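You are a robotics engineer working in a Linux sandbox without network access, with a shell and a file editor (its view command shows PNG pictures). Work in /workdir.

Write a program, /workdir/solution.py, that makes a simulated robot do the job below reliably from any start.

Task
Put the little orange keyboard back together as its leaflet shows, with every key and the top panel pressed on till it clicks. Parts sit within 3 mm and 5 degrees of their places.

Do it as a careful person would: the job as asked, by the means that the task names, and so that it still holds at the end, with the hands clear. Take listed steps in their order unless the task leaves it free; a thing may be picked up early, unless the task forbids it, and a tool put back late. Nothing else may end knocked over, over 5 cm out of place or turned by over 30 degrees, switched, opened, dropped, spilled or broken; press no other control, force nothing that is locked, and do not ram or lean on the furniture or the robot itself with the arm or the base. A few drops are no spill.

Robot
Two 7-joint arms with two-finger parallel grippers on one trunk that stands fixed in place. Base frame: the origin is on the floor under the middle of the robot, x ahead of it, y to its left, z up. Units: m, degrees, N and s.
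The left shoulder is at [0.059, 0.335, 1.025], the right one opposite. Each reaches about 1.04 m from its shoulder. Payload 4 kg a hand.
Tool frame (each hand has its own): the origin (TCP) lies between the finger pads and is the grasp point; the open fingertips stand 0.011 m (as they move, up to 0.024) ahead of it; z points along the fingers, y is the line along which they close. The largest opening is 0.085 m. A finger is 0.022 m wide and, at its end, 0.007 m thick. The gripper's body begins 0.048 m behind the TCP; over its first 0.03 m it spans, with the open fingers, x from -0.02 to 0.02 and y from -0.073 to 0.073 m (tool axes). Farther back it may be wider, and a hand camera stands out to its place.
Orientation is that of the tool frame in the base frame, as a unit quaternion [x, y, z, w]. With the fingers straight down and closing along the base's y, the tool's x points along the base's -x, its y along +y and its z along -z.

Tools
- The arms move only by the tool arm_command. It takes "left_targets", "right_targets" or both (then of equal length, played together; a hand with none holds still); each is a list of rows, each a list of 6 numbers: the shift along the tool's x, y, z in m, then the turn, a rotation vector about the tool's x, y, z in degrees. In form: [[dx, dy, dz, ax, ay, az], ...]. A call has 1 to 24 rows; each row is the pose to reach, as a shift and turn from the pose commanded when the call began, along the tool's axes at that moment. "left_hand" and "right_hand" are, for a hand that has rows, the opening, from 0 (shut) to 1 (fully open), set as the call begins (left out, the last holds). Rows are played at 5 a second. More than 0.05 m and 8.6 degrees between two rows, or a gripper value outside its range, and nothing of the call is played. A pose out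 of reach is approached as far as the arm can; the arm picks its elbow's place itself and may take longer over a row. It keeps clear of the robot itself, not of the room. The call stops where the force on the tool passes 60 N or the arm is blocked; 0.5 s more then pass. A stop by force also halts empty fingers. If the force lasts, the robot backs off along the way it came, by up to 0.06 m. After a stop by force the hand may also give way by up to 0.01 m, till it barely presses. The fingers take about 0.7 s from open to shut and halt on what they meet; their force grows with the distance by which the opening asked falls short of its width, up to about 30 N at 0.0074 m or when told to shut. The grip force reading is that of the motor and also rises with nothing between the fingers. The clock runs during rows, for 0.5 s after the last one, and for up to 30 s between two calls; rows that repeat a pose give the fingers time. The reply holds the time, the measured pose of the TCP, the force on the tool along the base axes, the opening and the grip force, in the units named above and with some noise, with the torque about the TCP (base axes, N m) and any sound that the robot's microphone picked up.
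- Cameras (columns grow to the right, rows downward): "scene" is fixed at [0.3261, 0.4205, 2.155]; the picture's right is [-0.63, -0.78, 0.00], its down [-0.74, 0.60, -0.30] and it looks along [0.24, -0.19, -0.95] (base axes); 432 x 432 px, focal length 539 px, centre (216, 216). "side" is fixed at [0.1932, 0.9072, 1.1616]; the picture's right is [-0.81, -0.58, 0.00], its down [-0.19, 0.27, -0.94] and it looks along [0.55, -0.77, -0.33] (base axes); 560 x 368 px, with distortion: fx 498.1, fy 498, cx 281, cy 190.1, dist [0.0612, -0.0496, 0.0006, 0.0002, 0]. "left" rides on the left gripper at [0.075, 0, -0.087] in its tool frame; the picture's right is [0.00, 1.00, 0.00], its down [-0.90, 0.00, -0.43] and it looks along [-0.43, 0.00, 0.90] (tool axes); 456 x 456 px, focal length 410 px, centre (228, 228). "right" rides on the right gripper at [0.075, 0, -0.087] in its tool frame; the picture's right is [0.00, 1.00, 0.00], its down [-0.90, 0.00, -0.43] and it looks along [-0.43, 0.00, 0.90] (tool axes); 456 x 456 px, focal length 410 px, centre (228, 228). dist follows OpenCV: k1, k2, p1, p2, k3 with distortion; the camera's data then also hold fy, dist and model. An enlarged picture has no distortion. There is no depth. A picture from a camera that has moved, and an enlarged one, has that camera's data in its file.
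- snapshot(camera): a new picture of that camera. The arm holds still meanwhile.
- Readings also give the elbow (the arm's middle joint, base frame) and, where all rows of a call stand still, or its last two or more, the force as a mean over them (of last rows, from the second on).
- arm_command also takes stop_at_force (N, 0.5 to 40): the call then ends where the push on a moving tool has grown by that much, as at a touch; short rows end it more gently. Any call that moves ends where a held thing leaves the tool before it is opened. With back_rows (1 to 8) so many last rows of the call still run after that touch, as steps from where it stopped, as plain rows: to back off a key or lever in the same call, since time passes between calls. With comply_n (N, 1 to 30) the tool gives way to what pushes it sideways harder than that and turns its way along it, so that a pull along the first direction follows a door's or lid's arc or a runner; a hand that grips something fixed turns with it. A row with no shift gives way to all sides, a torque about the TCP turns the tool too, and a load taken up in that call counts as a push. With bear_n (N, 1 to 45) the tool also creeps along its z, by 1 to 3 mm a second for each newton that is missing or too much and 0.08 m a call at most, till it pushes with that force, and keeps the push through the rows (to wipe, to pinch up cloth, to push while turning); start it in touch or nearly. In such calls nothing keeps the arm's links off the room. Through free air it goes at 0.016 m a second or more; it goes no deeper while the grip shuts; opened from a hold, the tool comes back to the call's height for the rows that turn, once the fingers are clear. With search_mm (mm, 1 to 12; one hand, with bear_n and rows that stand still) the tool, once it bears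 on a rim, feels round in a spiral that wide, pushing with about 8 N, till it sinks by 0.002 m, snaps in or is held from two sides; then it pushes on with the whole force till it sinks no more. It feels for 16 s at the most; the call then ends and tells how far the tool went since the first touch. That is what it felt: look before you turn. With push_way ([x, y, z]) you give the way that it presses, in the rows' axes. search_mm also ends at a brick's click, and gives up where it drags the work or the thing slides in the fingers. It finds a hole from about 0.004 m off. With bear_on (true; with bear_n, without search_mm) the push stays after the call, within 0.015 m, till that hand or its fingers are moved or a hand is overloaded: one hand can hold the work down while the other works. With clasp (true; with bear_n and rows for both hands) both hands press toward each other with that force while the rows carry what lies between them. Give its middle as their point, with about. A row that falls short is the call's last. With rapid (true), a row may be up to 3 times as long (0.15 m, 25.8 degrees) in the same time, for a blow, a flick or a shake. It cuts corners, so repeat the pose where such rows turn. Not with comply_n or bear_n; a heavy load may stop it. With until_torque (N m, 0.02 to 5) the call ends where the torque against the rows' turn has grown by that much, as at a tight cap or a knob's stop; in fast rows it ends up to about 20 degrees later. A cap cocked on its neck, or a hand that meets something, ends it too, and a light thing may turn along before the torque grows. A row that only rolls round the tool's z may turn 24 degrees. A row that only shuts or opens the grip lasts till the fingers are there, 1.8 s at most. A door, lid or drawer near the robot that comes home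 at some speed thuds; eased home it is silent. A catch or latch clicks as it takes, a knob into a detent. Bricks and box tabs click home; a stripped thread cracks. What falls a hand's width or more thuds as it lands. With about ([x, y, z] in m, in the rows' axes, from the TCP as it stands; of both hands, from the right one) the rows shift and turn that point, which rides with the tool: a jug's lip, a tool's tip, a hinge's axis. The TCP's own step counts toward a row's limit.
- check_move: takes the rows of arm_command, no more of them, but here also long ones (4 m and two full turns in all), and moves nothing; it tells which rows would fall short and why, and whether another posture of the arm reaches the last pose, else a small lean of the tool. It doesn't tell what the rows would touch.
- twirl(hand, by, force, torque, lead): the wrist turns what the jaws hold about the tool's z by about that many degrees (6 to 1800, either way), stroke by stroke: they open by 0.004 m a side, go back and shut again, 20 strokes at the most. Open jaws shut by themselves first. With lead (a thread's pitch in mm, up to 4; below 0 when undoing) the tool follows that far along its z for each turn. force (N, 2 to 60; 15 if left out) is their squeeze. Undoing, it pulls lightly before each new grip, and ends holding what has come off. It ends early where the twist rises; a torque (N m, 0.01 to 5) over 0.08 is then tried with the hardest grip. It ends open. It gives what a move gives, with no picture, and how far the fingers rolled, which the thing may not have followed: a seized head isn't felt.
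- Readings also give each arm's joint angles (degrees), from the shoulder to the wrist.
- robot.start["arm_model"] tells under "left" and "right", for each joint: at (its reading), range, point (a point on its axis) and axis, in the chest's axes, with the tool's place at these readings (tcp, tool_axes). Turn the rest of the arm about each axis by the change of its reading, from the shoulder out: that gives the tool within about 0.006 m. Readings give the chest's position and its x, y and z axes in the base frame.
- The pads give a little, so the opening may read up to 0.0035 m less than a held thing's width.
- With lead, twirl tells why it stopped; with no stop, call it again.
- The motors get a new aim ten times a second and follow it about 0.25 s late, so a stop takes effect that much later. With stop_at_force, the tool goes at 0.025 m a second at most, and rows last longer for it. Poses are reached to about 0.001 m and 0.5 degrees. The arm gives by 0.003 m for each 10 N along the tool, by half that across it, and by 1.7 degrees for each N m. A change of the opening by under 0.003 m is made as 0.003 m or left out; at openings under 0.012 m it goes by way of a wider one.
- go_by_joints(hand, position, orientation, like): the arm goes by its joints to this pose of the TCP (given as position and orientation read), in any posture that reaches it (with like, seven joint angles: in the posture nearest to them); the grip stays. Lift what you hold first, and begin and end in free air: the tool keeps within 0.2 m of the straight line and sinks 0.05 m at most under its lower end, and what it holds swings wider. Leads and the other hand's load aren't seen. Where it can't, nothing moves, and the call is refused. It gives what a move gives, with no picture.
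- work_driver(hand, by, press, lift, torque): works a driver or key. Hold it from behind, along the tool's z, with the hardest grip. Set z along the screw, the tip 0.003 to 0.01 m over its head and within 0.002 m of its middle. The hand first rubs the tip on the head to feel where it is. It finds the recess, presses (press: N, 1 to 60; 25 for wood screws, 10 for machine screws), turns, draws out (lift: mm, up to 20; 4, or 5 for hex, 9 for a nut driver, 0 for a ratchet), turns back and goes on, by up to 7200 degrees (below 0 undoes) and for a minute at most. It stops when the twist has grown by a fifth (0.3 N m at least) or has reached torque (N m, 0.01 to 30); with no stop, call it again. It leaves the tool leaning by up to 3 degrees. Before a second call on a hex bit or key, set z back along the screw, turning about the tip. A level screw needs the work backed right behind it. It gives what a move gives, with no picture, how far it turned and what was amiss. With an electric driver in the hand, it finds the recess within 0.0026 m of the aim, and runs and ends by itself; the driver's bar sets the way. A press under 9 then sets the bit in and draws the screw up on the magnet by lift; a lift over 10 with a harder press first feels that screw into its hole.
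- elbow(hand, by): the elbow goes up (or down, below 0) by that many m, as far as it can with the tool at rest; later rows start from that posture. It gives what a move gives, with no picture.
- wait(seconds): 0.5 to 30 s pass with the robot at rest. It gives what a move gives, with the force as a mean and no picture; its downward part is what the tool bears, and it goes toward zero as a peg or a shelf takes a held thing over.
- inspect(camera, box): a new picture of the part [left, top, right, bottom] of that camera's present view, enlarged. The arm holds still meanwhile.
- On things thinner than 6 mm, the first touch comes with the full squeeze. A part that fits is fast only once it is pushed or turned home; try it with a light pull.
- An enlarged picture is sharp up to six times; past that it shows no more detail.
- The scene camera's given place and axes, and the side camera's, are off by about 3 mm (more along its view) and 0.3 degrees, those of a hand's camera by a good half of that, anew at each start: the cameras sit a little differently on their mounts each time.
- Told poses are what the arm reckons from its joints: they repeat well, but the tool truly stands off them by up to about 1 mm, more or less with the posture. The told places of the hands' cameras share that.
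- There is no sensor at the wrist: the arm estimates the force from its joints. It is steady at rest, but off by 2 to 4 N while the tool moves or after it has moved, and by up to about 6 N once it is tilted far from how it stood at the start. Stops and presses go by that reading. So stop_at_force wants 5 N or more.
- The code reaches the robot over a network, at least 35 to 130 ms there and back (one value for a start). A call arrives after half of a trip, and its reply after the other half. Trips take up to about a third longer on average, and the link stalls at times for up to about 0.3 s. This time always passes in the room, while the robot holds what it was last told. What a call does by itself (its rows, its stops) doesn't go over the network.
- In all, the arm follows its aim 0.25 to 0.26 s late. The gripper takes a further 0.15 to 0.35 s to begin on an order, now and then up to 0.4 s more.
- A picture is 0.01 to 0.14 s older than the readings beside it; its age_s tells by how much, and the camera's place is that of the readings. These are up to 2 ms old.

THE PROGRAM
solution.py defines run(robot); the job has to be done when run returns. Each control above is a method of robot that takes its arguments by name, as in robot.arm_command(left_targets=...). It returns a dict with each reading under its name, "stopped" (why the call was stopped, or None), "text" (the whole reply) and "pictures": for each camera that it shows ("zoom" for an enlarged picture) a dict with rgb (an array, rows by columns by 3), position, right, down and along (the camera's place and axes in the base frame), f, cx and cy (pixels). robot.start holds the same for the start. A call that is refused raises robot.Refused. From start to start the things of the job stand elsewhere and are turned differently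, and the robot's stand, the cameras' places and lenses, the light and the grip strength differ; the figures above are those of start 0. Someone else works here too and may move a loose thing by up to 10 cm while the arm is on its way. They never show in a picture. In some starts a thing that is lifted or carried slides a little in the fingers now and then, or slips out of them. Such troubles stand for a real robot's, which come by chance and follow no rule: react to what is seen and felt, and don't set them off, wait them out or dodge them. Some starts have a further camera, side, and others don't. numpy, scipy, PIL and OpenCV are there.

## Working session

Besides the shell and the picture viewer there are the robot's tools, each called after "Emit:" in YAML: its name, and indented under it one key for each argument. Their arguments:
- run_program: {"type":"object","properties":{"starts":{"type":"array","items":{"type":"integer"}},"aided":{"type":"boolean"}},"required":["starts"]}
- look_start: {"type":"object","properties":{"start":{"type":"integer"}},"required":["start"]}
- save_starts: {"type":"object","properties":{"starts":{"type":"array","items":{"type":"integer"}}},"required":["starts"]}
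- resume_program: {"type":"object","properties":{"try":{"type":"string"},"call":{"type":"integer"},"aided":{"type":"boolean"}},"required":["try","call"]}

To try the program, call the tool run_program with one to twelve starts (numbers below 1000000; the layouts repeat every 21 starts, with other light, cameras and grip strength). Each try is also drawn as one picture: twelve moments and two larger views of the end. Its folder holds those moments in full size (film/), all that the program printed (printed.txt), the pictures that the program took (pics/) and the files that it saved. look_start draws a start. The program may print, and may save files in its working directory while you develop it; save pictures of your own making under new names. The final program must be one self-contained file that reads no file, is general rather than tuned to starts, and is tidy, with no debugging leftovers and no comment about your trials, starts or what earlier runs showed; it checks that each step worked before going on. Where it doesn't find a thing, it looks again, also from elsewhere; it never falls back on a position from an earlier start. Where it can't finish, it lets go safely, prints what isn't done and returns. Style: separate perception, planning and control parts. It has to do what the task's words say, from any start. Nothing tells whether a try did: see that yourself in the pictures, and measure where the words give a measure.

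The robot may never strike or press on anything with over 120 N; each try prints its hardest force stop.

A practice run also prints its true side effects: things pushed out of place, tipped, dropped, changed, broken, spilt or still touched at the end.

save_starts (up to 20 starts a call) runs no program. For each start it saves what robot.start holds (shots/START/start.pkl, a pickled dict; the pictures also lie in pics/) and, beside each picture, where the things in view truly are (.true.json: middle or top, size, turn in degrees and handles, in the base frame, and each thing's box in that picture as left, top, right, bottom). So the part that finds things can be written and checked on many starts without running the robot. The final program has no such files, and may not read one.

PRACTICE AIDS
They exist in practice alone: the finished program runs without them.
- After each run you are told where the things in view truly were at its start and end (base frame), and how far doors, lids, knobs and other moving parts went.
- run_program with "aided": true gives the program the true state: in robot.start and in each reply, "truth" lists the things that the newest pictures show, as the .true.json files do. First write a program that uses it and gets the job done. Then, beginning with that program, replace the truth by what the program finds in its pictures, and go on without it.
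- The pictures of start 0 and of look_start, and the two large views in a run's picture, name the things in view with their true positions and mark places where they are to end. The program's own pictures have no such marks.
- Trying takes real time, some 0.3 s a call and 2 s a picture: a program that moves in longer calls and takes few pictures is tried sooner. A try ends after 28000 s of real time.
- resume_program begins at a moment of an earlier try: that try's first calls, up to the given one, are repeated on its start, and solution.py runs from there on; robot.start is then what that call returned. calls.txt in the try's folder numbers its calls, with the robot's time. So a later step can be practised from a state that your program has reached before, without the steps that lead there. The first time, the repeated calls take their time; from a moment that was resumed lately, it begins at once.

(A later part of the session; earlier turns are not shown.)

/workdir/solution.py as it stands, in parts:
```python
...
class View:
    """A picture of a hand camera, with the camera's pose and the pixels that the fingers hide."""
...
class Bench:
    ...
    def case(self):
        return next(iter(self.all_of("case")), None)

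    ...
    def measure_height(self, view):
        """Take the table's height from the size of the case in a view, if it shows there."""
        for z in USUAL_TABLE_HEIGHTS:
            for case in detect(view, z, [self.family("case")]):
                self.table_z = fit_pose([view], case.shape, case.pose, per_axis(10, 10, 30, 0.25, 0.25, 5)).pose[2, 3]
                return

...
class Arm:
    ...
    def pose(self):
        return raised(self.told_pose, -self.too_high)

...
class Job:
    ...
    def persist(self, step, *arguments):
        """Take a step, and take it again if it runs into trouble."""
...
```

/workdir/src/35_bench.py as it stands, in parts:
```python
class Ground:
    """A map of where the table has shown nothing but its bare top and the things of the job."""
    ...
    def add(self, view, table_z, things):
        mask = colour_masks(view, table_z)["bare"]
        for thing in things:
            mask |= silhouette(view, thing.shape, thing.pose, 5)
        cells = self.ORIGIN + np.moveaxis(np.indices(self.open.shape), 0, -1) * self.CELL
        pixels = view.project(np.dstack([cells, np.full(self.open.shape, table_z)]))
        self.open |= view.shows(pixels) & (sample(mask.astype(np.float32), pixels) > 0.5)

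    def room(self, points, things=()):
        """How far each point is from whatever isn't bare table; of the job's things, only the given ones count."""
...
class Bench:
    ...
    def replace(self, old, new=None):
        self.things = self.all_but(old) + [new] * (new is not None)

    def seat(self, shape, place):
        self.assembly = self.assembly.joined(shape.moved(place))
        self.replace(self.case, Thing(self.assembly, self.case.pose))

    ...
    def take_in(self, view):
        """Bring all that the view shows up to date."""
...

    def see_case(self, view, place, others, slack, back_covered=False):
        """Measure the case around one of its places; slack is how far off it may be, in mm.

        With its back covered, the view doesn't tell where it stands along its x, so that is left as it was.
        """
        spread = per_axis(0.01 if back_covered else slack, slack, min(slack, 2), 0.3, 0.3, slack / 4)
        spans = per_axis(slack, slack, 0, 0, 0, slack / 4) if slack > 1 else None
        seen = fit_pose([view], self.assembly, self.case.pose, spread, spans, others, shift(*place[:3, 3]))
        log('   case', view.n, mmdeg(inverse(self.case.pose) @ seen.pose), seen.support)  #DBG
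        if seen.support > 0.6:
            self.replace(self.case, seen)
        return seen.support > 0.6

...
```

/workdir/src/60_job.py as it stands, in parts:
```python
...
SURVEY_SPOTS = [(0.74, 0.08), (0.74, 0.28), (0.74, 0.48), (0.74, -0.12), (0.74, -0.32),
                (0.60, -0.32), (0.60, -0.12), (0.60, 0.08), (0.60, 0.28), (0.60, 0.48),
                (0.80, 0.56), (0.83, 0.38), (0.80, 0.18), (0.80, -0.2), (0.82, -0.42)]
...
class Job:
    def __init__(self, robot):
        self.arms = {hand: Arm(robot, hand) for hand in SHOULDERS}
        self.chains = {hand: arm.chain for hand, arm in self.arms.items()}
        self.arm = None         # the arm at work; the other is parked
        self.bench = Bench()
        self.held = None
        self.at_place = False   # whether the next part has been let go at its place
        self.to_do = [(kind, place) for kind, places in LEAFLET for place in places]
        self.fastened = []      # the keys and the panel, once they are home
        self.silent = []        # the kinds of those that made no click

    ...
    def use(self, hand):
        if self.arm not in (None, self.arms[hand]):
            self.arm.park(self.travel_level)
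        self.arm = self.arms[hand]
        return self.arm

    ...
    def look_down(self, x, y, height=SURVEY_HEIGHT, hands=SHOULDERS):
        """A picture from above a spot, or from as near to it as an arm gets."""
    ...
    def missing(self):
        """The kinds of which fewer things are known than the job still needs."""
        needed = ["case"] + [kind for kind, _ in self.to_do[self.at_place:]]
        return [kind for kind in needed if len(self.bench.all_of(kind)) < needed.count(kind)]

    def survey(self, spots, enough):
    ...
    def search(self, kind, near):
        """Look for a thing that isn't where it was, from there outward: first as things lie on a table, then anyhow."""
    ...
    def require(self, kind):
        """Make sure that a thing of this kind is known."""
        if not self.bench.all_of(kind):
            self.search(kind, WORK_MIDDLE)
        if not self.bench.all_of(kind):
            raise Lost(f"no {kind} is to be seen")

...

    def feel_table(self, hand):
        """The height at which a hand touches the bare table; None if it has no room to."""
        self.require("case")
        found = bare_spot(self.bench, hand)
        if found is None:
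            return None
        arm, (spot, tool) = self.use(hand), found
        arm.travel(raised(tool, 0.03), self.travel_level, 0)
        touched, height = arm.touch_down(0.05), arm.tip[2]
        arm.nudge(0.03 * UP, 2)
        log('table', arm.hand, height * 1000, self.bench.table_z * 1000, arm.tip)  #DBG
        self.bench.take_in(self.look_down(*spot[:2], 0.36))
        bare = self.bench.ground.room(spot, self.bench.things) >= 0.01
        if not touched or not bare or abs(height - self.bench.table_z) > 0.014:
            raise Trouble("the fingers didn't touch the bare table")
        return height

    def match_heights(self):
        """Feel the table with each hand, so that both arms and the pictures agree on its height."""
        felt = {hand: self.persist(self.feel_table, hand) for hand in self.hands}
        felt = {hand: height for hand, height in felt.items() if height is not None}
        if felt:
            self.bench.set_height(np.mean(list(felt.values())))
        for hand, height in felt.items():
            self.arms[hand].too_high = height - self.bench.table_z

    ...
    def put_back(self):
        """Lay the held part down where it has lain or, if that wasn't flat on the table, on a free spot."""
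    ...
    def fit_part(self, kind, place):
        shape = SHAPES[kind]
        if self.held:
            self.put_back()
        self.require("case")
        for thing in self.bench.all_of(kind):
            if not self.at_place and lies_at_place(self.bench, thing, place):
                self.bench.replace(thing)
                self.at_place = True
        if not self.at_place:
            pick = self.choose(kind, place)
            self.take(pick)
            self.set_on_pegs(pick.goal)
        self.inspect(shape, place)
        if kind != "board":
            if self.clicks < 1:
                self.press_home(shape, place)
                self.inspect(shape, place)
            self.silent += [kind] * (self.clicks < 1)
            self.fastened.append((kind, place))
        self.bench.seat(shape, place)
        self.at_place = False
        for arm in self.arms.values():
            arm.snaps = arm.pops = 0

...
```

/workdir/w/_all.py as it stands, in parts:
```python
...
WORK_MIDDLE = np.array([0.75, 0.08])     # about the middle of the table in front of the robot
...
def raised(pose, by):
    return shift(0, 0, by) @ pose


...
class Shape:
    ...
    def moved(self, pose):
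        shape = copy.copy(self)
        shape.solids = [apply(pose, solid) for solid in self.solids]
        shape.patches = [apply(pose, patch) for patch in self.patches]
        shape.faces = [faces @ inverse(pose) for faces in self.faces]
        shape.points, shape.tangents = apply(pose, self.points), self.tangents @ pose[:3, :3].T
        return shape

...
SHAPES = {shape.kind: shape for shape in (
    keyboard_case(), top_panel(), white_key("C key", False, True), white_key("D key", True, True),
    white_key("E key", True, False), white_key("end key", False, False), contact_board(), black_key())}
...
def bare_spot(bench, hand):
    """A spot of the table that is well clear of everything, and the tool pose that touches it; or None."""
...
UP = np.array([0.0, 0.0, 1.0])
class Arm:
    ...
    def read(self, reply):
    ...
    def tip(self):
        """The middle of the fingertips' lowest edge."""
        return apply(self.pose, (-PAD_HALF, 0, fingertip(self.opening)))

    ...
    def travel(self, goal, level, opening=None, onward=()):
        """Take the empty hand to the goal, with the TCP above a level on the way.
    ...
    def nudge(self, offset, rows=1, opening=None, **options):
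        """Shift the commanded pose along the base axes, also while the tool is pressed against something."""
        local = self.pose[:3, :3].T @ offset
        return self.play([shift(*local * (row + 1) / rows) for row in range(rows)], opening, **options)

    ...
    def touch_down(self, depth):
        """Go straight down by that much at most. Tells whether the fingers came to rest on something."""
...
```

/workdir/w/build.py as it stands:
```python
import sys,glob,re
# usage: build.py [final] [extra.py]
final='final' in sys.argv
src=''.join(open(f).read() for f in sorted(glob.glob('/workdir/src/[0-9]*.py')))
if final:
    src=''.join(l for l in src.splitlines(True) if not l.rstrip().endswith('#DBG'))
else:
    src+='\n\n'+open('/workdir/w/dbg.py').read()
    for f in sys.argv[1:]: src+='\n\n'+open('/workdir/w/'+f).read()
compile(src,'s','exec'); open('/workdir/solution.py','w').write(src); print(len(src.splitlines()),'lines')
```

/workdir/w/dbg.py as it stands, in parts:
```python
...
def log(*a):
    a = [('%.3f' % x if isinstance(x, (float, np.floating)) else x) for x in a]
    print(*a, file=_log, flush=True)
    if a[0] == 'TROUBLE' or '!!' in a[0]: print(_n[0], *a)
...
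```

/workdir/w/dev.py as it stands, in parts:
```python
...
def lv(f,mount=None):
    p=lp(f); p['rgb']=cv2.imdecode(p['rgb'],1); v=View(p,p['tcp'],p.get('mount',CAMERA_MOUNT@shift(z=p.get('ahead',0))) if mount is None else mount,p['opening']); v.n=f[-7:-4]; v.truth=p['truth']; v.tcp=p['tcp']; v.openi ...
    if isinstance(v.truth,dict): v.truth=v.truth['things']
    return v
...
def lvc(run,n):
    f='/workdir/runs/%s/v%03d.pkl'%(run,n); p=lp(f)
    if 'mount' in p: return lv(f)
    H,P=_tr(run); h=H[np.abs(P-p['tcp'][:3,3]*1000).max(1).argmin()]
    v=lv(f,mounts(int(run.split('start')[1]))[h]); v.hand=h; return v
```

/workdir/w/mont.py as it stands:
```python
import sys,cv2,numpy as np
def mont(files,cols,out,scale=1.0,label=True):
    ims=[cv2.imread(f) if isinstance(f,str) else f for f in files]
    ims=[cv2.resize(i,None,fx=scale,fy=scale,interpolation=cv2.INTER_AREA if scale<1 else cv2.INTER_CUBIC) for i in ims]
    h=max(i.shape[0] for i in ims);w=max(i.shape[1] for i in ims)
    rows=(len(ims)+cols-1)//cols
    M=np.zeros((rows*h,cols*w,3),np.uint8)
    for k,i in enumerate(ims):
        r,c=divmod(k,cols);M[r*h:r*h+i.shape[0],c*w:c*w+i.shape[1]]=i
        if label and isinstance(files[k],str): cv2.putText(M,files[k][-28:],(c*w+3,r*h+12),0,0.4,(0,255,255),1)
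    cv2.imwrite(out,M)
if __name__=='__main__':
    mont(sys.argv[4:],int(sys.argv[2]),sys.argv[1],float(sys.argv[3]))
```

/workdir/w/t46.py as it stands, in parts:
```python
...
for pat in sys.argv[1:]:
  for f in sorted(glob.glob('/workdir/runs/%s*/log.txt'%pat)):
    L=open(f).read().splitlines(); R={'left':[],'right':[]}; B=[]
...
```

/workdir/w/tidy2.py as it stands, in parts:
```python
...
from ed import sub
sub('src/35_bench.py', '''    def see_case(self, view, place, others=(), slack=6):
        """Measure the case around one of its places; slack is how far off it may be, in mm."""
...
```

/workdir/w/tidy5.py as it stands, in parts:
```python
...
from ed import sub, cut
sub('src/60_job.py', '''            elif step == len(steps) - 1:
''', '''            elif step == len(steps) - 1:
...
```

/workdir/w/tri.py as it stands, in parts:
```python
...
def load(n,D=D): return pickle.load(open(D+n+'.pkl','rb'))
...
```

View /workdir/w/a.png

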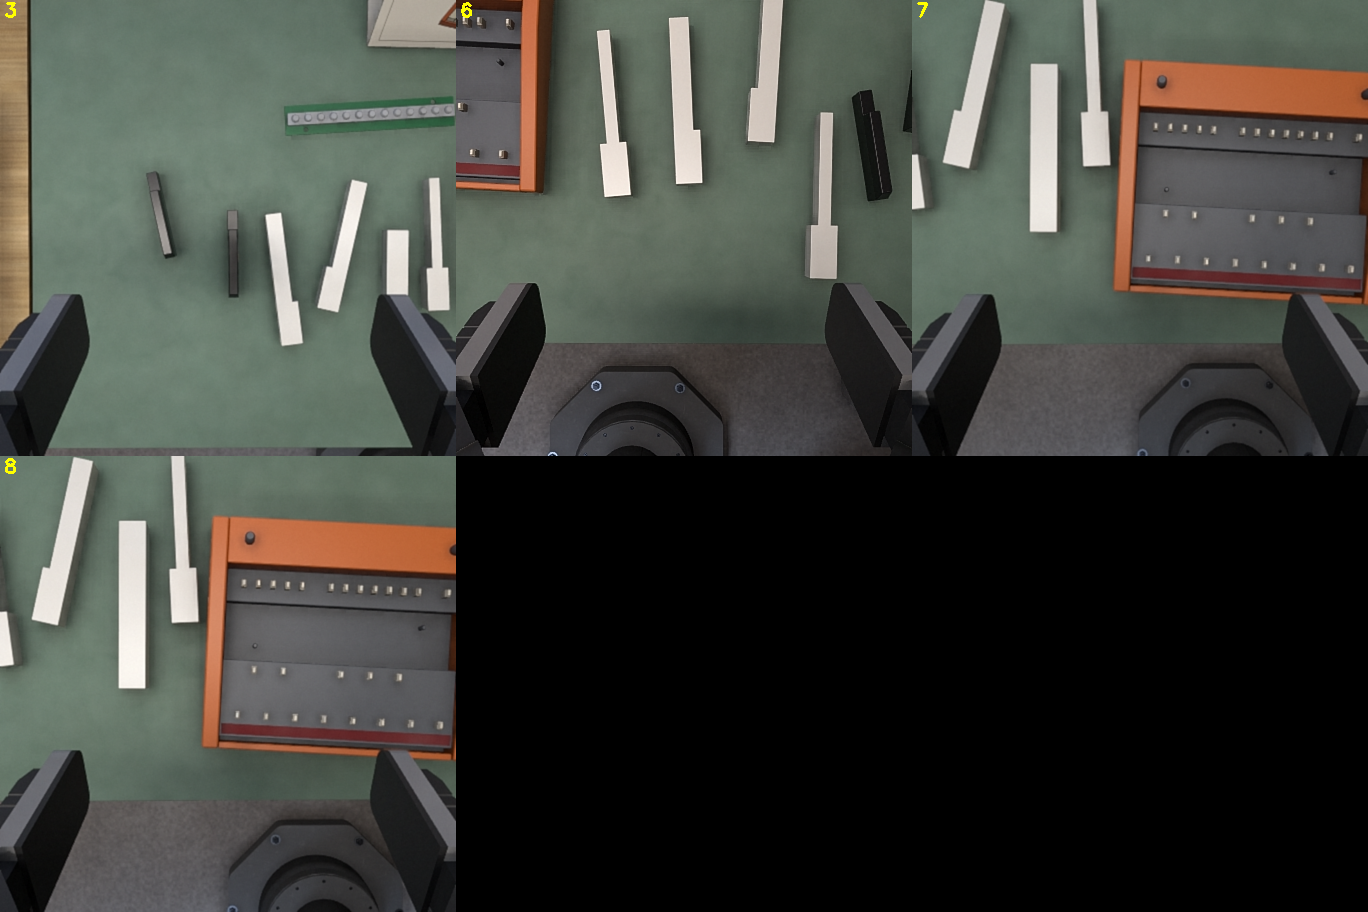

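```bash
cd /workdir; cat runs/051_start53/calls.txt | cut -c1-200 | sed -n 1,50p; ls runs/051_start53; cat w/dev.py | head -60
```

```text
1 8.0 s go_by_joints
2 8.7 s arm_command
3 16.5 s go_by_joints
4 17.2 s arm_command
5 20.2 s go_by_joints
6 20.9 s arm_command
7 21.0 s snapshot
8 30.2 s arm_command
9 30.3 s snapshot
10 37.0 s arm_command
11 37.1 s snapshot
12 42.1 s go_by_joints
13 42.9 s arm_command
14 45.4 s go_by_joints
15 46.2 s arm_command
16 46.2 s snapshot
17 52.7 s arm_command
18 52.7 s snapshot
19 60.8 s go_by_joints
20 62.9 s arm_command
21 65.1 s arm_command
22 65.8 s arm_command
23 66.8 s arm_command
24 68.2 s arm_command
25 70.7 s arm_command
26 70.8 s snapshot
27 80.2 s go_by_joints
28 81.0 s arm_command
29 86.1 s go_by_joints
30 87.7 s arm_command
31 88.9 s arm_command
32 89.7 s arm_command
33 90.7 s arm_command
34 92.2 s arm_command
35 94.9 s arm_command
36 95.0 s snapshot
37 101.4 s arm_command
38 102.8 s arm_command
39 103.5 s arm_command
40 104.5 s arm_command
41 106.0 s arm_command
42 110.3 s go_by_joints
43 111.6 s arm_command
44 111.7 s snapshot
45 115.9 s arm_command
46 117.2 s arm_command
47 118.0 s arm_command
48 118.9 s arm_command
49 120.5 s arm_command
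50 122.3 s arm_command
calls.txt
film
film.png
log.txt
pics
printed.txt
solution.py
trace.txt
v001.pkl
v002.pkl
v003.pkl
v004.pkl
v005.pkl
v006.pkl
v007.pkl
v008.pkl
v009.pkl
v010.pkl
v011.pkl
v012.pkl
v013.pkl
v014.pkl
import sys,pickle,glob,json,time,os
_src=''.join(open(f).read() for f in sorted(glob.glob('/workdir/src/[0-8]*.py')))
exec(compile(_src,'/workdir/w/_all.py','exec')); open('/workdir/w/_all.py','w').write(_src)
np.set_printoptions(precision=2,suppress=True,linewidth=170)
sys.path.insert(0,'/workdir/w')
from mont import mont
def lp(f): return pickle.load(open(f,'rb'))
def mmdeg(T):
    t=untwist(T); return np.r_[t[:3]*1000,np.degrees(t[3:])]
def draw(view,items,s=2,others=()):
    im=cv2.resize(view.rgb[...,::-1].astype(np.uint8),None,fx=s,fy=s,interpolation=cv2.INTER_CUBIC)
    for shape,pose in items:
        m=EdgeModel([view],shape,pose,others)
        if len(m.counts)<2: continue
        off,clear=m.measure(pose,1.5)
        for p,o,c in zip(m.shown[0].lay(pose)[0],off,clear):
            cv2.circle(im,tuple(np.round(((p+.5)*s-.5)*8).astype(int)),9,(0,255,0) if c>.3 and abs(o)<1.2 else (0,0,255),-1,cv2.LINE_AA,3)
    cs,_=cv2.findContours(cv2.resize(view.free,None,fx=s,fy=s,interpolation=0),cv2.RETR_LIST,cv2.CHAIN_APPROX_NONE); cv2.drawContours(im,cs,-1,(255,120,0),1)
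    return im
def lv(f,mount=None):
    p=lp(f); p['rgb']=cv2.imdecode(p['rgb'],1); v=View(p,p['tcp'],p.get('mount',CAMERA_MOUNT@shift(z=p.get('ahead',0))) if mount is None else mount,p['opening']); v.n=f[-7:-4]; v.truth=p['truth']; v.tcp=p['tcp']; v.opening=p['opening']
    if isinstance(v.truth,dict): v.truth=v.truth['things']
    return v
def rectify(v,pose,z,xr,yr,s=5,grid=10):
    X,Y=np.meshgrid(np.arange(xr[1],xr[0],-1/s),np.arange(yr[1],yr[0],-1/s),indexing='ij')
    P=apply(pose,np.dstack([X,Y,np.full_like(X,z)])/1000)
    px=v.project(P).astype(np.float32); im=cv2.remap(v.rgb,px[...,0],px[...,1],cv2.INTER_CUBIC).clip(0,255).astype(np.uint8)[...,::-1].copy()
    for x in range(int(np.ceil(xr[0]/grid))*grid,xr[1],grid):
        for y in range(int(np.ceil(yr[0]/grid))*grid,yr[1],grid):
            cv2.drawMarker(im,(int((yr[1]-y)*s),int((xr[1]-x)*s)),(255,255,0) if x and y else (0,0,255),0,5)
    return im
def optshape(mk,q,obs,iters=5,prior=1.0,spread=None,reach=2.5):
    q=np.array(q,float);n=len(q);q0=q.copy(); spread=ON_TABLE if spread is None else spread
    obs=[(v,P,P) for v,P in obs]
    for it in range(iters):
        sh=mk(q); D=[]
        for i in range(n):
            s2=mk(q+np.eye(n)[i]*0.002); s3=mk(q-np.eye(n)[i]*0.002)
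            D.append((s2.points-sh.points)/0.002 if len(s2.points)==len(sh.points) else (sh.points-s3.points)/0.002)
        A=np.eye(n)*prior;b=prior*(q0-q);R=[];SU=[]
        for j,(v,P,P0) in enumerate(obs):
            f=fit_pose(v,sh,flat(P[0,3],P[1,3],P0[2,3],yaw_of(P)),spread); P=f.pose; obs[j]=(v,P,P0); SU.append(f.support)
            m=EdgeModel(v,sh,P); o,c,S=m.measure(P,reach)
            idx=[np.argmin(np.linalg.norm(sh.points-p,axis=1)) for p in m.points]
            J=np.stack([(S[:,:3]*d[idx]).sum(1) for d in D],1); w=c/(1+(o/0.8)**2)
            N=S.T@(S*w[:,None])+np.diag(1/spread**2); K=S.T@(J*w[:,None]); Ni=np.linalg.inv(N)
            A+=J.T@(J*w[:,None])-K.T@Ni@K; b+=J.T@(w*o)-K.T@Ni@(S.T@(w*o)-untwist(inverse(flat(P[0,3],P[1,3],P0[2,3],yaw_of(P)))@P)/spread**2); R.append(np.sqrt(np.average(o**2,weights=c)))
        q=q+np.linalg.solve(A,b); print(q,'rms %.2f sup %.2f z %.1f'%(np.mean(R),np.mean(SU),np.mean([(P[2,3]-P0[2,3]) for v,P,P0 in obs])*1000))
    return q,[(v,P) for v,P,_ in obs]
def log(*a): print(*[('%.3f' % x if isinstance(x, (float, np.floating)) else x) for x in a])
def assembly(n):
    a=SHAPES['case']
    for k,p in [(k,p) for k,ps in LEAFLET for p in ps][:n]: a=a.joined(SHAPES[k].moved(p))
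    return a

import functools,re
@functools.lru_cache(None)
def mounts(start):
    st=lp('/workdir/shots/%d/start.pkl'%start); out={}
    for h in ('left','right'):
```

```bash
cd /workdir; cp -r src w/bak/src_o; cat w/ed.py; cat > /tmp/e1.py <<'EOF'
import sys; sys.path.insert(0,'/workdir/w')
from ed import *
f='src/60_job.py'
s=open(f).read()
a=s.index('    def feel_table(self, hand):'); b=s.index('    def match_heights(self):')
s=s[:a]+'''    def take_stock(self):
        """Go over the whole table, since anything on it may have been moved."""
        self.survey(SURVEY_SPOTS[:5], lambda: False)
        for kind in dict.fromkeys(self.missing()):
            self.search(kind, WORK_MIDDLE)

    def feel_table(self, hand):
        """The height at which a hand touches the bare table; None if it finds no way to."""
        for _ in range(3):
            self.require("case")
            found = bare_spot(self.bench, hand)
            if found is None:
                break
            arm, (spot, tool) = self.use(hand), found
            arm.travel(raised(tool, 0.07), self.travel_level, 0)
            touched, height = arm.touch_down(0.09), arm.tip[2]
            arm.nudge(0.03 * UP, 2)
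            log('table', arm.hand, height * 1000, self.bench.table_z * 1000, arm.tip)  #DBG
            view = self.look_down(*spot[:2], 0.36)
            self.bench.take_in(view)
            if touched and abs(height - self.bench.table_z) < 0.014 and self.bench.shows_bare(view, spot):
                return height
            log('   !! not bare', touched, self.bench.shows_bare(view, spot))  #DBG
            self.take_stock()
        return None

'''+s[b:]
s=s.replace('''        shape = SHAPES[kind]
        if self.held:
            self.put_back()
        self.require("case")
''','''        shape = SHAPES[kind]
        if self.held:
            self.put_back()
        self.attempts += 1
        if self.attempts % 4 == 0:
            log('   !! taking stock')  #DBG
            self.take_stock()
        self.require("case")
''')
s=s.replace('''        self.bench.seat(shape, place)
        self.at_place = False
''','''        self.bench.seat(shape, place)
        self.at_place, self.attempts = False, 0
''')
s=s.replace('''        self.to_do = [(kind''','''        self.attempts = 0       # how many were made at that part
        self.to_do = [(kind''')
open(f,'w').write(s)
f='src/35_bench.py'
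s=open(f).read()
s=s.replace('''    def see_case(self, view, place''','''    def shows_bare(self, view, spot):
        """Whether a view shows nothing but the table's top around a spot."""
        ground = Ground()
        ground.add(view, self.table_z, [])
        return ground.room(spot) >= 0.01

    def see_case(self, view, place''')
open(f,'w').write(s)
EOF
python3 /tmp/e1.py; diff -r src w/bak/src_o | head -90; grep -n "def colour_masks" -A28 src/30_detect.py
```

```text
def sub(f,a,b):
    f='/workdir/'+f; s=open(f).read(); assert s.count(a)==1,(f,a,s.count(a)); open(f,'w').write(s.replace(a,b))
def cut(f,a,b,new=''):
    "replace from a up to (not including) b"
    f='/workdir/'+f; s=open(f).read(); assert s.count(a)==1,(f,a,s.count(a)); i=s.index(a); j=len(s) if b is None else s.index(b,i+1); open(f,'w').write(s[:i]+new+s[j:])
diff -r src/35_bench.py w/bak/src_o/35_bench.py
123,128d122
<     def shows_bare(self, view, spot):
<         """Whether a view shows nothing but the table's top around a spot."""
<         ground = Ground()
<         ground.add(view, self.table_z, [])
<         return ground.room(spot) >= 0.01
< 
diff -r src/60_job.py w/bak/src_o/60_job.py
22d21
<         self.attempts = 0       # how many were made at that part
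126,131d124
<     def take_stock(self):
<         """Go over the whole table, since anything on it may have been moved."""
<         self.survey(SURVEY_SPOTS[:5], lambda: False)
<         for kind in dict.fromkeys(self.missing()):
<             self.search(kind, WORK_MIDDLE)
< 
133,150c126,140
<         """The height at which a hand touches the bare table; None if it finds no way to."""
<         for _ in range(3):
<             self.require("case")
<             found = bare_spot(self.bench, hand)
<             if found is None:
<                 break
<             arm, (spot, tool) = self.use(hand), found
<             arm.travel(raised(tool, 0.07), self.travel_level, 0)
<             touched, height = arm.touch_down(0.09), arm.tip[2]
<             arm.nudge(0.03 * UP, 2)
<             log('table', arm.hand, height * 1000, self.bench.table_z * 1000, arm.tip)  #DBG
<             view = self.look_down(*spot[:2], 0.36)
<             self.bench.take_in(view)
<             if touched and abs(height - self.bench.table_z) < 0.014 and self.bench.shows_bare(view, spot):
<                 return height
<             log('   !! not bare', touched, self.bench.shows_bare(view, spot))  #DBG
<             self.take_stock()
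<         return None
---
>         """The height at which a hand touches the bare table; None if it has no room to."""
>         self.require("case")
>         found = bare_spot(self.bench, hand)
>         if found is None:
>             return None
>         arm, (spot, tool) = self.use(hand), found
>         arm.travel(raised(tool, 0.03), self.travel_level, 0)
>         touched, height = arm.touch_down(0.05), arm.tip[2]
>         arm.nudge(0.03 * UP, 2)
>         log('table', arm.hand, height * 1000, self.bench.table_z * 1000, arm.tip)  #DBG
>         self.bench.take_in(self.look_down(*spot[:2], 0.36))
>         bare = self.bench.ground.room(spot, self.bench.things) >= 0.01
>         if not touched or not bare or abs(height - self.bench.table_z) > 0.014:
>             raise Trouble("the fingers didn't touch the bare table")
>         return height
470,473d459
<         self.attempts += 1
<         if self.attempts % 4 == 0:
<             log('   !! taking stock')  #DBG
<             self.take_stock()
491c477
<         self.at_place, self.attempts = False, 0
---
>         self.at_place = False
3:def colour_masks(view, table_z):
4-    """The pixels of each colour of thing, and of the bare table, judged against the table's own colour."""
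5-    rows, columns = np.indices(view.free.shape)
6-    ground = view.on_level(np.stack([columns, rows], axis=-1), table_z)
7-    rgb = cv2.GaussianBlur(view.rgb, (0, 0), 0.9) + 4
8-    greenish = (view.free > 0) & (rgb[..., 1] > np.maximum(rgb[..., 0], rgb[..., 2]) * 0.97)
9-    near = np.linalg.norm(ground[..., :2] - WORK_MIDDLE, axis=-1) < 0.6
10-    mat = np.median(rgb[greenish & near] if (greenish & near).sum() > 500 else rgb.reshape(-1, 3), axis=0)
11-    level = np.log(rgb / mat)
12-    red, blue, light = level[..., 0] - level[..., 1], level[..., 2] - level[..., 1], level.mean(2)
13-    bare = ((red < 0.07) & (blue > -0.15) & (np.abs(light + 0.2) < 0.65) & (view.free > 0)).astype(np.float32)
14-    light -= cv2.GaussianBlur(light * bare, (0, 0), 18) / (cv2.GaussianBlur(bare, (0, 0), 18) + 0.02)
15-    orange = (red > 0.45) & (blue < -0.1)
16-    white = (light > 0.33) & ~orange
17-    green = (red + blue < -0.22) & (red < -0.1) & (light > -0.9)
18-    black = ((light < -0.6) | (red > 0.09)) & ~orange & ~green & (light < 0.55)
19-    return {"orange": orange, "white": white, "black": black, "grey": white | black,
20-            "bare": ~(orange | white | green | black)}
21-
22-
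23-class Plan:
24-    """A view laid out flat on a level, as a map whose rows run along x and columns along y."""
25-
26-    CELL = 2 * MM
27-
28-    def __init__(self, view, z, fineness=1):
29-        middle = view.on_level(view.centre, z)[:2]
30-        corners = view.on_level(view.centre * [[0, 0], [0, 2], [2, 0], [2, 2]], z)[:, :2]
31-        corners = corners.clip(middle - 0.45, middle + 0.45)
```

```bash
cd /workdir/w; tail -15 dev.py; cat > t60.py <<'EOF'
from dev import *
for d in sorted(glob.glob('/workdir/runs/0[45][0-9]_start*')):
    run=os.path.basename(d)
    if int(run[:3])<47 or not os.path.exists(d+'/log.txt'): continue
    n=0; out=[]
    for l in open(d+'/log.txt'):
        if l.startswith('survey'): n=int(l.split()[1])
        if l.startswith('take') or l.startswith('drag'): break
        if l.startswith('table'):
            n+=1
            xy=[float(x) for x in l[l.index('[')+1:l.index(']')].split()]
            try: v=lv(d+'/v%03d.pkl'%n)
            except Exception as e: out.append('nofile'); continue
            g=Ground(); g.add(v,0.74,[])
            out.append('%s %.0f'%(l.split()[2][:5],1000*g.room(np.array(xy))))
    print(run,out)
EOF
OMP_NUM_THREADS=1 python3 t60.py
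```

```text
def mounts(start):
    st=lp('/workdir/shots/%d/start.pkl'%start); out={}
    for h in ('left','right'):
        T=shift(*st[h+'_position']); T[:3,:3]=Rotation.from_quat(st[h+'_orientation']).as_matrix()
        m=true_mount(st['pictures'][h],T,st[h+'_gripper_width']); out[h[0]]=m[0] if isinstance(m,tuple) else m
    return out
@functools.lru_cache(None)
def _tr(run):
    W=[l.replace('[',' ').replace(']',' ').split() for l in open('/workdir/runs/%s/trace.txt'%run)]
    return [w[1] for w in W],np.array([w[2:5] for w in W],float)
def lvc(run,n):
    f='/workdir/runs/%s/v%03d.pkl'%(run,n); p=lp(f)
    if 'mount' in p: return lv(f)
    H,P=_tr(run); h=H[np.abs(P-p['tcp'][:3,3]*1000).max(1).argmin()]
    v=lv(f,mounts(int(run.split('start')[1]))[h]); v.hand=h; return v
047_start49 ['739.8 36']
047_start54 ['739.3 42']
047_start60 ['740.8 38']
048_start42 ['739.3 52']
048_start45 ['740.2 33']
048_start49 ['739.8 36']
048_start55 ['739.6 40']
048_start57 ['740.1 30']
048_start58 ['741.8 35']
049_start43 ['739.6 32']
049_start44 ['740.0 39']
049_start50 ['740.1 54']
049_start51 ['739.7 50']
049_start53 ['739.8 36']
049_start58 ['741.7 46']
050_start48 ['738.9 38', '740.3 45']
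050_start53 ['739.8 36', '741.0 40']
050_start54 ['739.0 42', '740.9 38']
050_start58 ['741.6 33', '739.8 44']
051_start43 ['739.7 32', '739.9 28']
051_start48 ['739.1 38', '740.6 43']
051_start53 ['739.5 36', '763.4 -4', '762.9 -4', '764.1 -4', '764.3 -4', '764.1 -4', '764.2 -4', '764.0 -4', '764.1 -4']
051_start55 ['739.8 40', '740.0 41']
051_start56 ['739.7 38', '739.8 34']
051_start59 ['740.0 40', '740.0 46']
```

```bash
cd /workdir; grep -n '.\{121,\}' src/*.py | grep -v '#DBG'; python3 w/build.py
```

```text
2413 lines
```

Emit:
run_program:
  starts: [53,58,11]

```text
start 53: the program ran to its end; ended at 758 s after 583 calls; force stops 0; side effects: none; picture: runs/052_start53/film.png
truly, at the start (base frame, m): keyboard case middle [0.724, 0.107, 0.764], turned -93.0 degrees; contact board middle [0.859, 0.324, 0.745], turned -87.0 degrees; black key middle [0.71, 0.473, 0.753], turned -89.0 degrees; black key middle [0.751, 0.55, 0.753], turned -78.0 degrees; black key middle [0.667, -0.28, 0.753], turned -81.0 degrees; black key middle [0.727, -0.324, 0.753], turned -98.0 degrees; black key middle [0.735, -0.366, 0.753], turned -93.0 degrees; white key middle [0.704, -0.122, 0.748], turned -87.0 degrees; white key middle [0.719, 0.258, 0.748], turned -88.0 degrees; white key middle [0.718, 0.358, 0.748], turned -103.0 degrees; white key middle [0.683, 0.419, 0.748], turned -83.0 degrees; white key middle [0.693, -0.059, 0.748], turned -85.0 degrees; white key middle [0.625, -0.239, 0.748], turned -91.0 degrees; white key middle [0.739, -0.189, 0.748], turned -93.0 degrees; white key middle [0.664, 0.299, 0.748], turned -91.0 degrees; top panel middle [0.873, -0.134, 0.749], turned -89.0 degrees
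truly, at the end (base frame, m): keyboard case middle [0.704, 0.108, 0.764], turned -93.0 degrees; contact board middle [0.71, 0.108, 0.753], turned 87.0 degrees; black key middle [0.716, 0.178, 0.773], turned -93.0 degrees; black key middle [0.715, 0.155, 0.773], turned -93.0 degrees; black key middle [0.712, 0.108, 0.773], turned -93.0 degrees; black key middle [0.711, 0.084, 0.773], turned -93.0 degrees; black key middle [0.71, 0.061, 0.773], turned -93.0 degrees; white key middle [0.689, 0.121, 0.768], turned -93.0 degrees; white key middle [0.687, 0.074, 0.768], turned -93.0 degrees; white key middle [0.691, 0.144, 0.768], turned -93.0 degrees; white key middle [0.693, 0.191, 0.768], turned -93.0 degrees; white key middle [0.692, 0.168, 0.768], turned -93.0 degrees; white key middle [0.688, 0.097, 0.768], turned -93.0 degrees; white key middle [0.686, 0.05, 0.768], turned -93.0 degrees; white key middle [0.684, 0.027, 0.768], turned -93.0 degrees; top panel middle [0.769, 0.105, 0.787], turned -93.0 degrees
29    !! slid 29 black key [-0.99  0.06  1.9   0.   -0.   -0.05] 1.000

start 58: the program ran to its end; ended at 780 s after 599 calls; force stops 0; side effects: none; picture: runs/052_start58/film.png
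truly, at the start (base frame, m): keyboard case middle [0.727, 0.09, 0.764], turned -86.0 degrees; contact board middle [0.932, 0.347, 0.745], turned -99.0 degrees; black key middle [0.83, 0.477, 0.753], turned -91.0 degrees; black key middle [0.631, 0.523, 0.753], turned -85.0 degrees; black key middle [0.721, -0.287, 0.753], turned -87.0 degrees; black key middle [0.592, -0.263, 0.753], turned -92.0 degrees; black key middle [0.581, -0.388, 0.753], turned -105.0 degrees; white key middle [0.653, -0.128, 0.748], turned -95.0 degrees; white key middle [0.714, 0.241, 0.748], turned -90.0 degrees; white key middle [0.708, 0.359, 0.748], turned -91.0 degrees; white key middle [0.609, 0.4, 0.748], turned -90.0 degrees; white key middle [0.652, -0.068, 0.748], turned -88.0 degrees; white key middle [0.713, -0.221, 0.748], turned -85.0 degrees; white key middle [0.711, -0.172, 0.748], turned -90.0 degrees; white key middle [0.664, 0.299, 0.748], turned -94.0 degrees; top panel middle [0.844, -0.162, 0.749], turned -92.0 degrees
truly, at the end (base frame, m): keyboard case middle [0.728, 0.091, 0.764], turned -86.0 degrees; contact board middle [0.733, 0.091, 0.753], turned -86.0 degrees; black key middle [0.731, 0.162, 0.773], turned -86.0 degrees; black key middle [0.732, 0.138, 0.773], turned -86.0 degrees; black key middle [0.736, 0.091, 0.773], turned -86.0 degrees; black key middle [0.737, 0.068, 0.773], turned -86.0 degrees; black key middle [0.739, 0.044, 0.773], turned -86.0 degrees; white key middle [0.711, 0.101, 0.768], turned -86.0 degrees; white key middle [0.715, 0.054, 0.768], turned -86.0 degrees; white key middle [0.71, 0.125, 0.768], turned -86.0 degrees; white key middle [0.706, 0.172, 0.768], turned -86.0 degrees; white key middle [0.708, 0.148, 0.768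], turned -86.0 degrees; white key middle [0.713, 0.078, 0.768], turned -86.0 degrees; white key middle [0.716, 0.031, 0.768], turned -86.0 degrees; white key middle [0.718, 0.008, 0.768], turned -86.0 degrees; top panel middle [0.792, 0.095, 0.787], turned -86.0 degrees
33    !! slid 33 black key [ 0.33 -0.02 -1.15  0.14 -2.09  0.08] 0.931
60    !! slid 60 black key [ 2.15  0.08 -5.06  0.11 -3.06 -0.05] 0.943
86 TROUBLE the D key doesn't lie as it did

start 11: the program ran to its end; ended at 776 s after 615 calls; force stops 0; side effects: none; picture: runs/052_start11/film.png
truly, at the start (base frame, m): keyboard case middle [0.724, 0.107, 0.764], turned -93.0 degrees; contact board middle [0.859, 0.324, 0.745], turned -87.0 degrees; black key middle [0.71, 0.473, 0.753], turned -89.0 degrees; black key middle [0.751, 0.549, 0.753], turned -78.0 degrees; black key middle [0.667, -0.28, 0.753], turned -81.0 degrees; black key middle [0.727, -0.325, 0.753], turned -98.0 degrees; black key middle [0.735, -0.366, 0.753], turned -93.0 degrees; white key middle [0.704, -0.122, 0.748], turned -87.0 degrees; white key middle [0.72, 0.258, 0.748], turned -88.0 degrees; white key middle [0.719, 0.357, 0.748], turned -103.0 degrees; white key middle [0.683, 0.419, 0.748], turned -83.0 degrees; white key middle [0.693, -0.059, 0.748], turned -85.0 degrees; white key middle [0.624, -0.24, 0.748], turned -91.0 degrees; white key middle [0.739, -0.19, 0.748], turned -93.0 degrees; white key middle [0.664, 0.299, 0.748], turned -91.0 degrees; top panel middle [0.873, -0.134, 0.749], turned -89.0 degrees
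truly, at the end (base frame, m): keyboard case middle [0.712, 0.107, 0.764], turned -93.0 degrees; contact board middle [0.717, 0.107, 0.753], turned 87.0 degrees; black key middle [0.723, 0.177, 0.773], turned -93.0 degrees; black key middle [0.722, 0.154, 0.773], turned -93.0 degrees; black key middle [0.72, 0.107, 0.773], turned -93.0 degrees; black key middle [0.719, 0.083, 0.773], turned -93.0 degrees; black key middle [0.718, 0.06, 0.773], turned -92.0 degrees; white key middle [0.697, 0.12, 0.768], turned -93.0 degrees; white key middle [0.695, 0.073, 0.768], turned -93.0 degrees; white key middle [0.698, 0.143, 0.768], turned -92.0 degrees; white key middle [0.7, 0.19, 0.768], turned -93.0 degrees; white key middle [0.699, 0.167, 0.768], turned -93.0 degrees; white key middle [0.696, 0.096, 0.768], turned -93.0 degrees; white key middle [0.694, 0.049, 0.768], turned -92.0 degrees; white key middle [0.692, 0.026, 0.768], turned -93.0 degrees; top panel middle [0.776, 0.104, 0.787], turned -93.0 degrees
55       !! 294.000 stopped in row 4 (right hand): the held thing left the tool; the commanded pose is now the measured one
55    !! slip black key [ 734.43 -366.34  743.1 ] from [ 734.42 -366.35  739.91]
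58 TROUBLE the black key left the fingers
72 TROUBLE the C key doesn't lie as it did
```

```bash
cd /workdir; cat w/n.py; echo ----; cat w/res.py; echo ----; cat w/e12.py; echo ----; cat w/dbg.py; echo ---; cat w/build.py; grep -n '^table\|not bare\|taking stock' runs/052_start*/log.txt
```

```text
DONE=14
UNTIL=15
SPOTS=[]
----
_init = Job.__init__
def _resumed(self, robot):
    _init(self, robot)
    for kind, place in self.to_do[:DONE]:
        self.bench.assembly = self.bench.assembly.joined(SHAPES[kind].moved(place))
    self.fastened = self.to_do[1:DONE]
    for arm in self.arms.values(): arm.snaps = arm.pops = 0
    self.to_do = self.to_do[DONE:]
Job.__init__ = _resumed
----
# practice: resume with strays at known spots, stop after UNTIL parts
def _asm(self):
    self.bench.table_z = 0.74
    for arm in self.arms.values(): arm.set_opening(WIDEST); self.persist(arm.park, self.travel_level)
    self.survey(SURVEY_SPOTS[:5], lambda: False)
    for kind, x, y in SPOTS: self.look_round(kind, np.array([x, y]))
    while len(self.to_do) > 15 - UNTIL:
        self.persist(self.fit_part, *self.to_do[0]); self.to_do.pop(0)
Job.assemble = _asm
----
import pickle, time
np.set_printoptions(precision=2, suppress=True, linewidth=170)
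def mmdeg(T):
    t = untwist(T); return np.r_[t[:3] * 1000, np.degrees(t[3:])]
_log = open('log.txt', 'w')
def log(*a):
    a = [('%.3f' % x if isinstance(x, (float, np.floating)) else x) for x in a]
    print(*a, file=_log, flush=True)
    if a[0] == 'TROUBLE' or '!!' in a[0]: print(_n[0], *a)
_look = Arm.look
_n = [0]
def _dbg_look(self):
    reply = self.robot.snapshot(camera=self.hand)
    _n[0] += 1
    pic = dict(reply["pictures"][self.hand]); pic['opening'] = self.opening; pic['truth'] = reply.get('truth'); pic['tcp'] = self.pose; pic['hand'] = self.hand
    v = self.view(reply["pictures"][self.hand]); v.n = _n[0]; pic['mount'] = inverse(v.tool) @ v.pose
    if self.mount is None: log('   !! no mount', self.hand)
    rgb = pic['rgb']; pic['rgb'] = cv2.imencode('.png', rgb)[1]
    pickle.dump(pic, open('v%03d.pkl' % _n[0], 'wb'))
    return v
Arm.look = _dbg_look

_read = Arm.read
_trace = open('trace.txt', 'w')
def _dbg_read(self, reply):
    _read(self, reply)
    import sys as _s
    f = _s._getframe(1); names = []
    while f and len(names) < 7:
        names.append(f.f_code.co_name); f = f.f_back
    names = [n for n in names if n not in ('call', 'play', 'move', 'reach', 'fit_part', 'assemble', 'run', '<module>', '_run_code')][:3]
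    print('%6.1f' % reply['time'], self.hand[0], np.round(self.pose[:3, 3] * 1000).astype(int), 'yaw %d' % yaw_of(self.pose), 'w %.1f' % (self.opening * 1000), 'J', np.round(self.joints).astype(int), 'E', np.round(np.array(reply[self.hand + '_elbow']) * 100).astype(int), 'F', np.round(self.force).astype(int), *names, file=_trace, flush=True)
    for l in reply['text'].splitlines():
        if 'leant' in l or 'left the' in l or 'touched' in l: log('      !!', reply['time'], l[:160])
Arm.read = _dbg_read
---
import sys,glob,re
# usage: build.py [final] [extra.py]
final='final' in sys.argv
src=''.join(open(f).read() for f in sorted(glob.glob('/workdir/src/[0-9]*.py')))
if final:
    src=''.join(l for l in src.splitlines(True) if not l.rstrip().endswith('#DBG'))
else:
    src+='\n\n'+open('/workdir/w/dbg.py').read()
    for f in sys.argv[1:]: src+='\n\n'+open('/workdir/w/'+f).read()
compile(src,'s','exec'); open('/workdir/solution.py','w').write(src); print(len(src.splitlines()),'lines')
runs/052_start11/log.txt:14:table right 739.580 738.397 [ 0.6  -0.12  0.77]
runs/052_start11/log.txt:18:table left 740.011 738.397 [0.6  0.22 0.77]
runs/052_start53/log.txt:15:table right 739.811 740.181 [ 0.6  -0.12  0.77]
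runs/052_start53/log.txt:19:table left 741.093 740.181 [0.6  0.22 0.77]
runs/052_start58/log.txt:16:table right 741.442 737.741 [ 0.78 -0.1   0.77]
runs/052_start58/log.txt:20:table left 739.724 737.741 [0.6  0.24 0.77]
```

```bash
cd /workdir; python3 - <<'EOF'
import pickle,base64
views=[pickle.load(open('/workdir/runs/051_start53/v%03d.pkl'%n,'rb')) for n in range(1,7)]
blob=base64.b64encode(pickle.dumps(views)).decode()
open('/workdir/w/e20.py','w').write('''# practice: begin with what was known before the case was moved
import base64
def _asm(self):
    for p in pickle.loads(base64.b64decode(%r)):
        p['rgb'] = cv2.imdecode(p['rgb'], 1)
        view = View(p, p['tcp'], p['mount'], p['opening'])
        if self.bench.table_z is None: self.bench.measure_height(view)
        self.bench.take_in(view)
    log('!! known', self.missing(), self.bench.case.pose[:3, 3])
    self.arm = self.arms['left']
    self.match_heights()
    log('!! after', self.missing(), self.bench.case.pose[:3, 3], self.bench.table_z * 1000)
    while self.to_do:
        self.persist(self.fit_part, *self.to_do[0]); self.to_do.pop(0)
Job.assemble = _asm
''' % blob)
EOF
python3 w/build.py e20.py; ls -la solution.py
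```

```text
2430 lines
-rw-r--r-- 1 agent agent 2130306 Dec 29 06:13 solution.py
```

Emit:
resume_program:
  try: "051_start53"
  call: 36

```text
start 53: the program ran to its end; ended at 869 s after 594 calls; force stops 0; side effects: none; picture: runs/053_start53/film.png
truly, at the start (base frame, m): keyboard case middle [0.724, 0.107, 0.764], turned -93.0 degrees; contact board middle [0.859, 0.324, 0.745], turned -87.0 degrees; black key middle [0.71, 0.473, 0.753], turned -89.0 degrees; black key middle [0.751, 0.55, 0.753], turned -78.0 degrees; black key middle [0.667, -0.28, 0.753], turned -81.0 degrees; black key middle [0.727, -0.324, 0.753], turned -98.0 degrees; black key middle [0.735, -0.366, 0.753], turned -93.0 degrees; white key middle [0.704, -0.122, 0.748], turned -87.0 degrees; white key middle [0.719, 0.258, 0.748], turned -88.0 degrees; white key middle [0.718, 0.358, 0.748], turned -103.0 degrees; white key middle [0.683, 0.419, 0.748], turned -83.0 degrees; white key middle [0.693, -0.059, 0.748], turned -85.0 degrees; white key middle [0.625, -0.239, 0.748], turned -91.0 degrees; white key middle [0.739, -0.189, 0.748], turned -93.0 degrees; white key middle [0.664, 0.299, 0.748], turned -91.0 degrees; top panel middle [0.873, -0.134, 0.749], turned -89.0 degrees
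truly, at the end (base frame, m): keyboard case middle [0.632, 0.127, 0.764], turned -94.0 degrees; contact board middle [0.637, 0.126, 0.753], turned 86.0 degrees; black key middle [0.644, 0.196, 0.773], turned -94.0 degrees; black key middle [0.643, 0.173, 0.773], turned -94.0 degrees; black key middle [0.64, 0.126, 0.773], turned -94.0 degrees; black key middle [0.638, 0.103, 0.773], turned -94.0 degrees; black key middle [0.637, 0.079, 0.773], turned -94.0 degrees; white key middle [0.617, 0.139, 0.768], turned -94.0 degrees; white key middle [0.614, 0.092, 0.768], turned -94.0 degrees; white key middle [0.619, 0.163, 0.768], turned -94.0 degrees; white key middle [0.622, 0.21, 0.768], turned -94.0 degrees; white key middle [0.62, 0.186, 0.768], turned -93.0 degrees; white key middle [0.616, 0.116, 0.768], turned -94.0 degrees; white key middle [0.613, 0.069, 0.768], turned -94.0 degrees; white key middle [0.611, 0.045, 0.768], turned -94.0 degrees; top panel middle [0.696, 0.122, 0.787], turned -94.0 degrees
0 !! known [] [0.73 0.11 0.74]
1    !! not bare True False
8 !! after [] [0.63 0.13 0.74] 740.643
10       !! 220.800 stopped in row 1 (left hand): the held thing left the tool; the commanded pose is now the measured one
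51    !! slid 51 black key [ 0.29 -0.03 -0.    0.01 -1.97  0.03] 0.925
103    !! moving D key [780.   420.   740.64] 0.000 0.000
```

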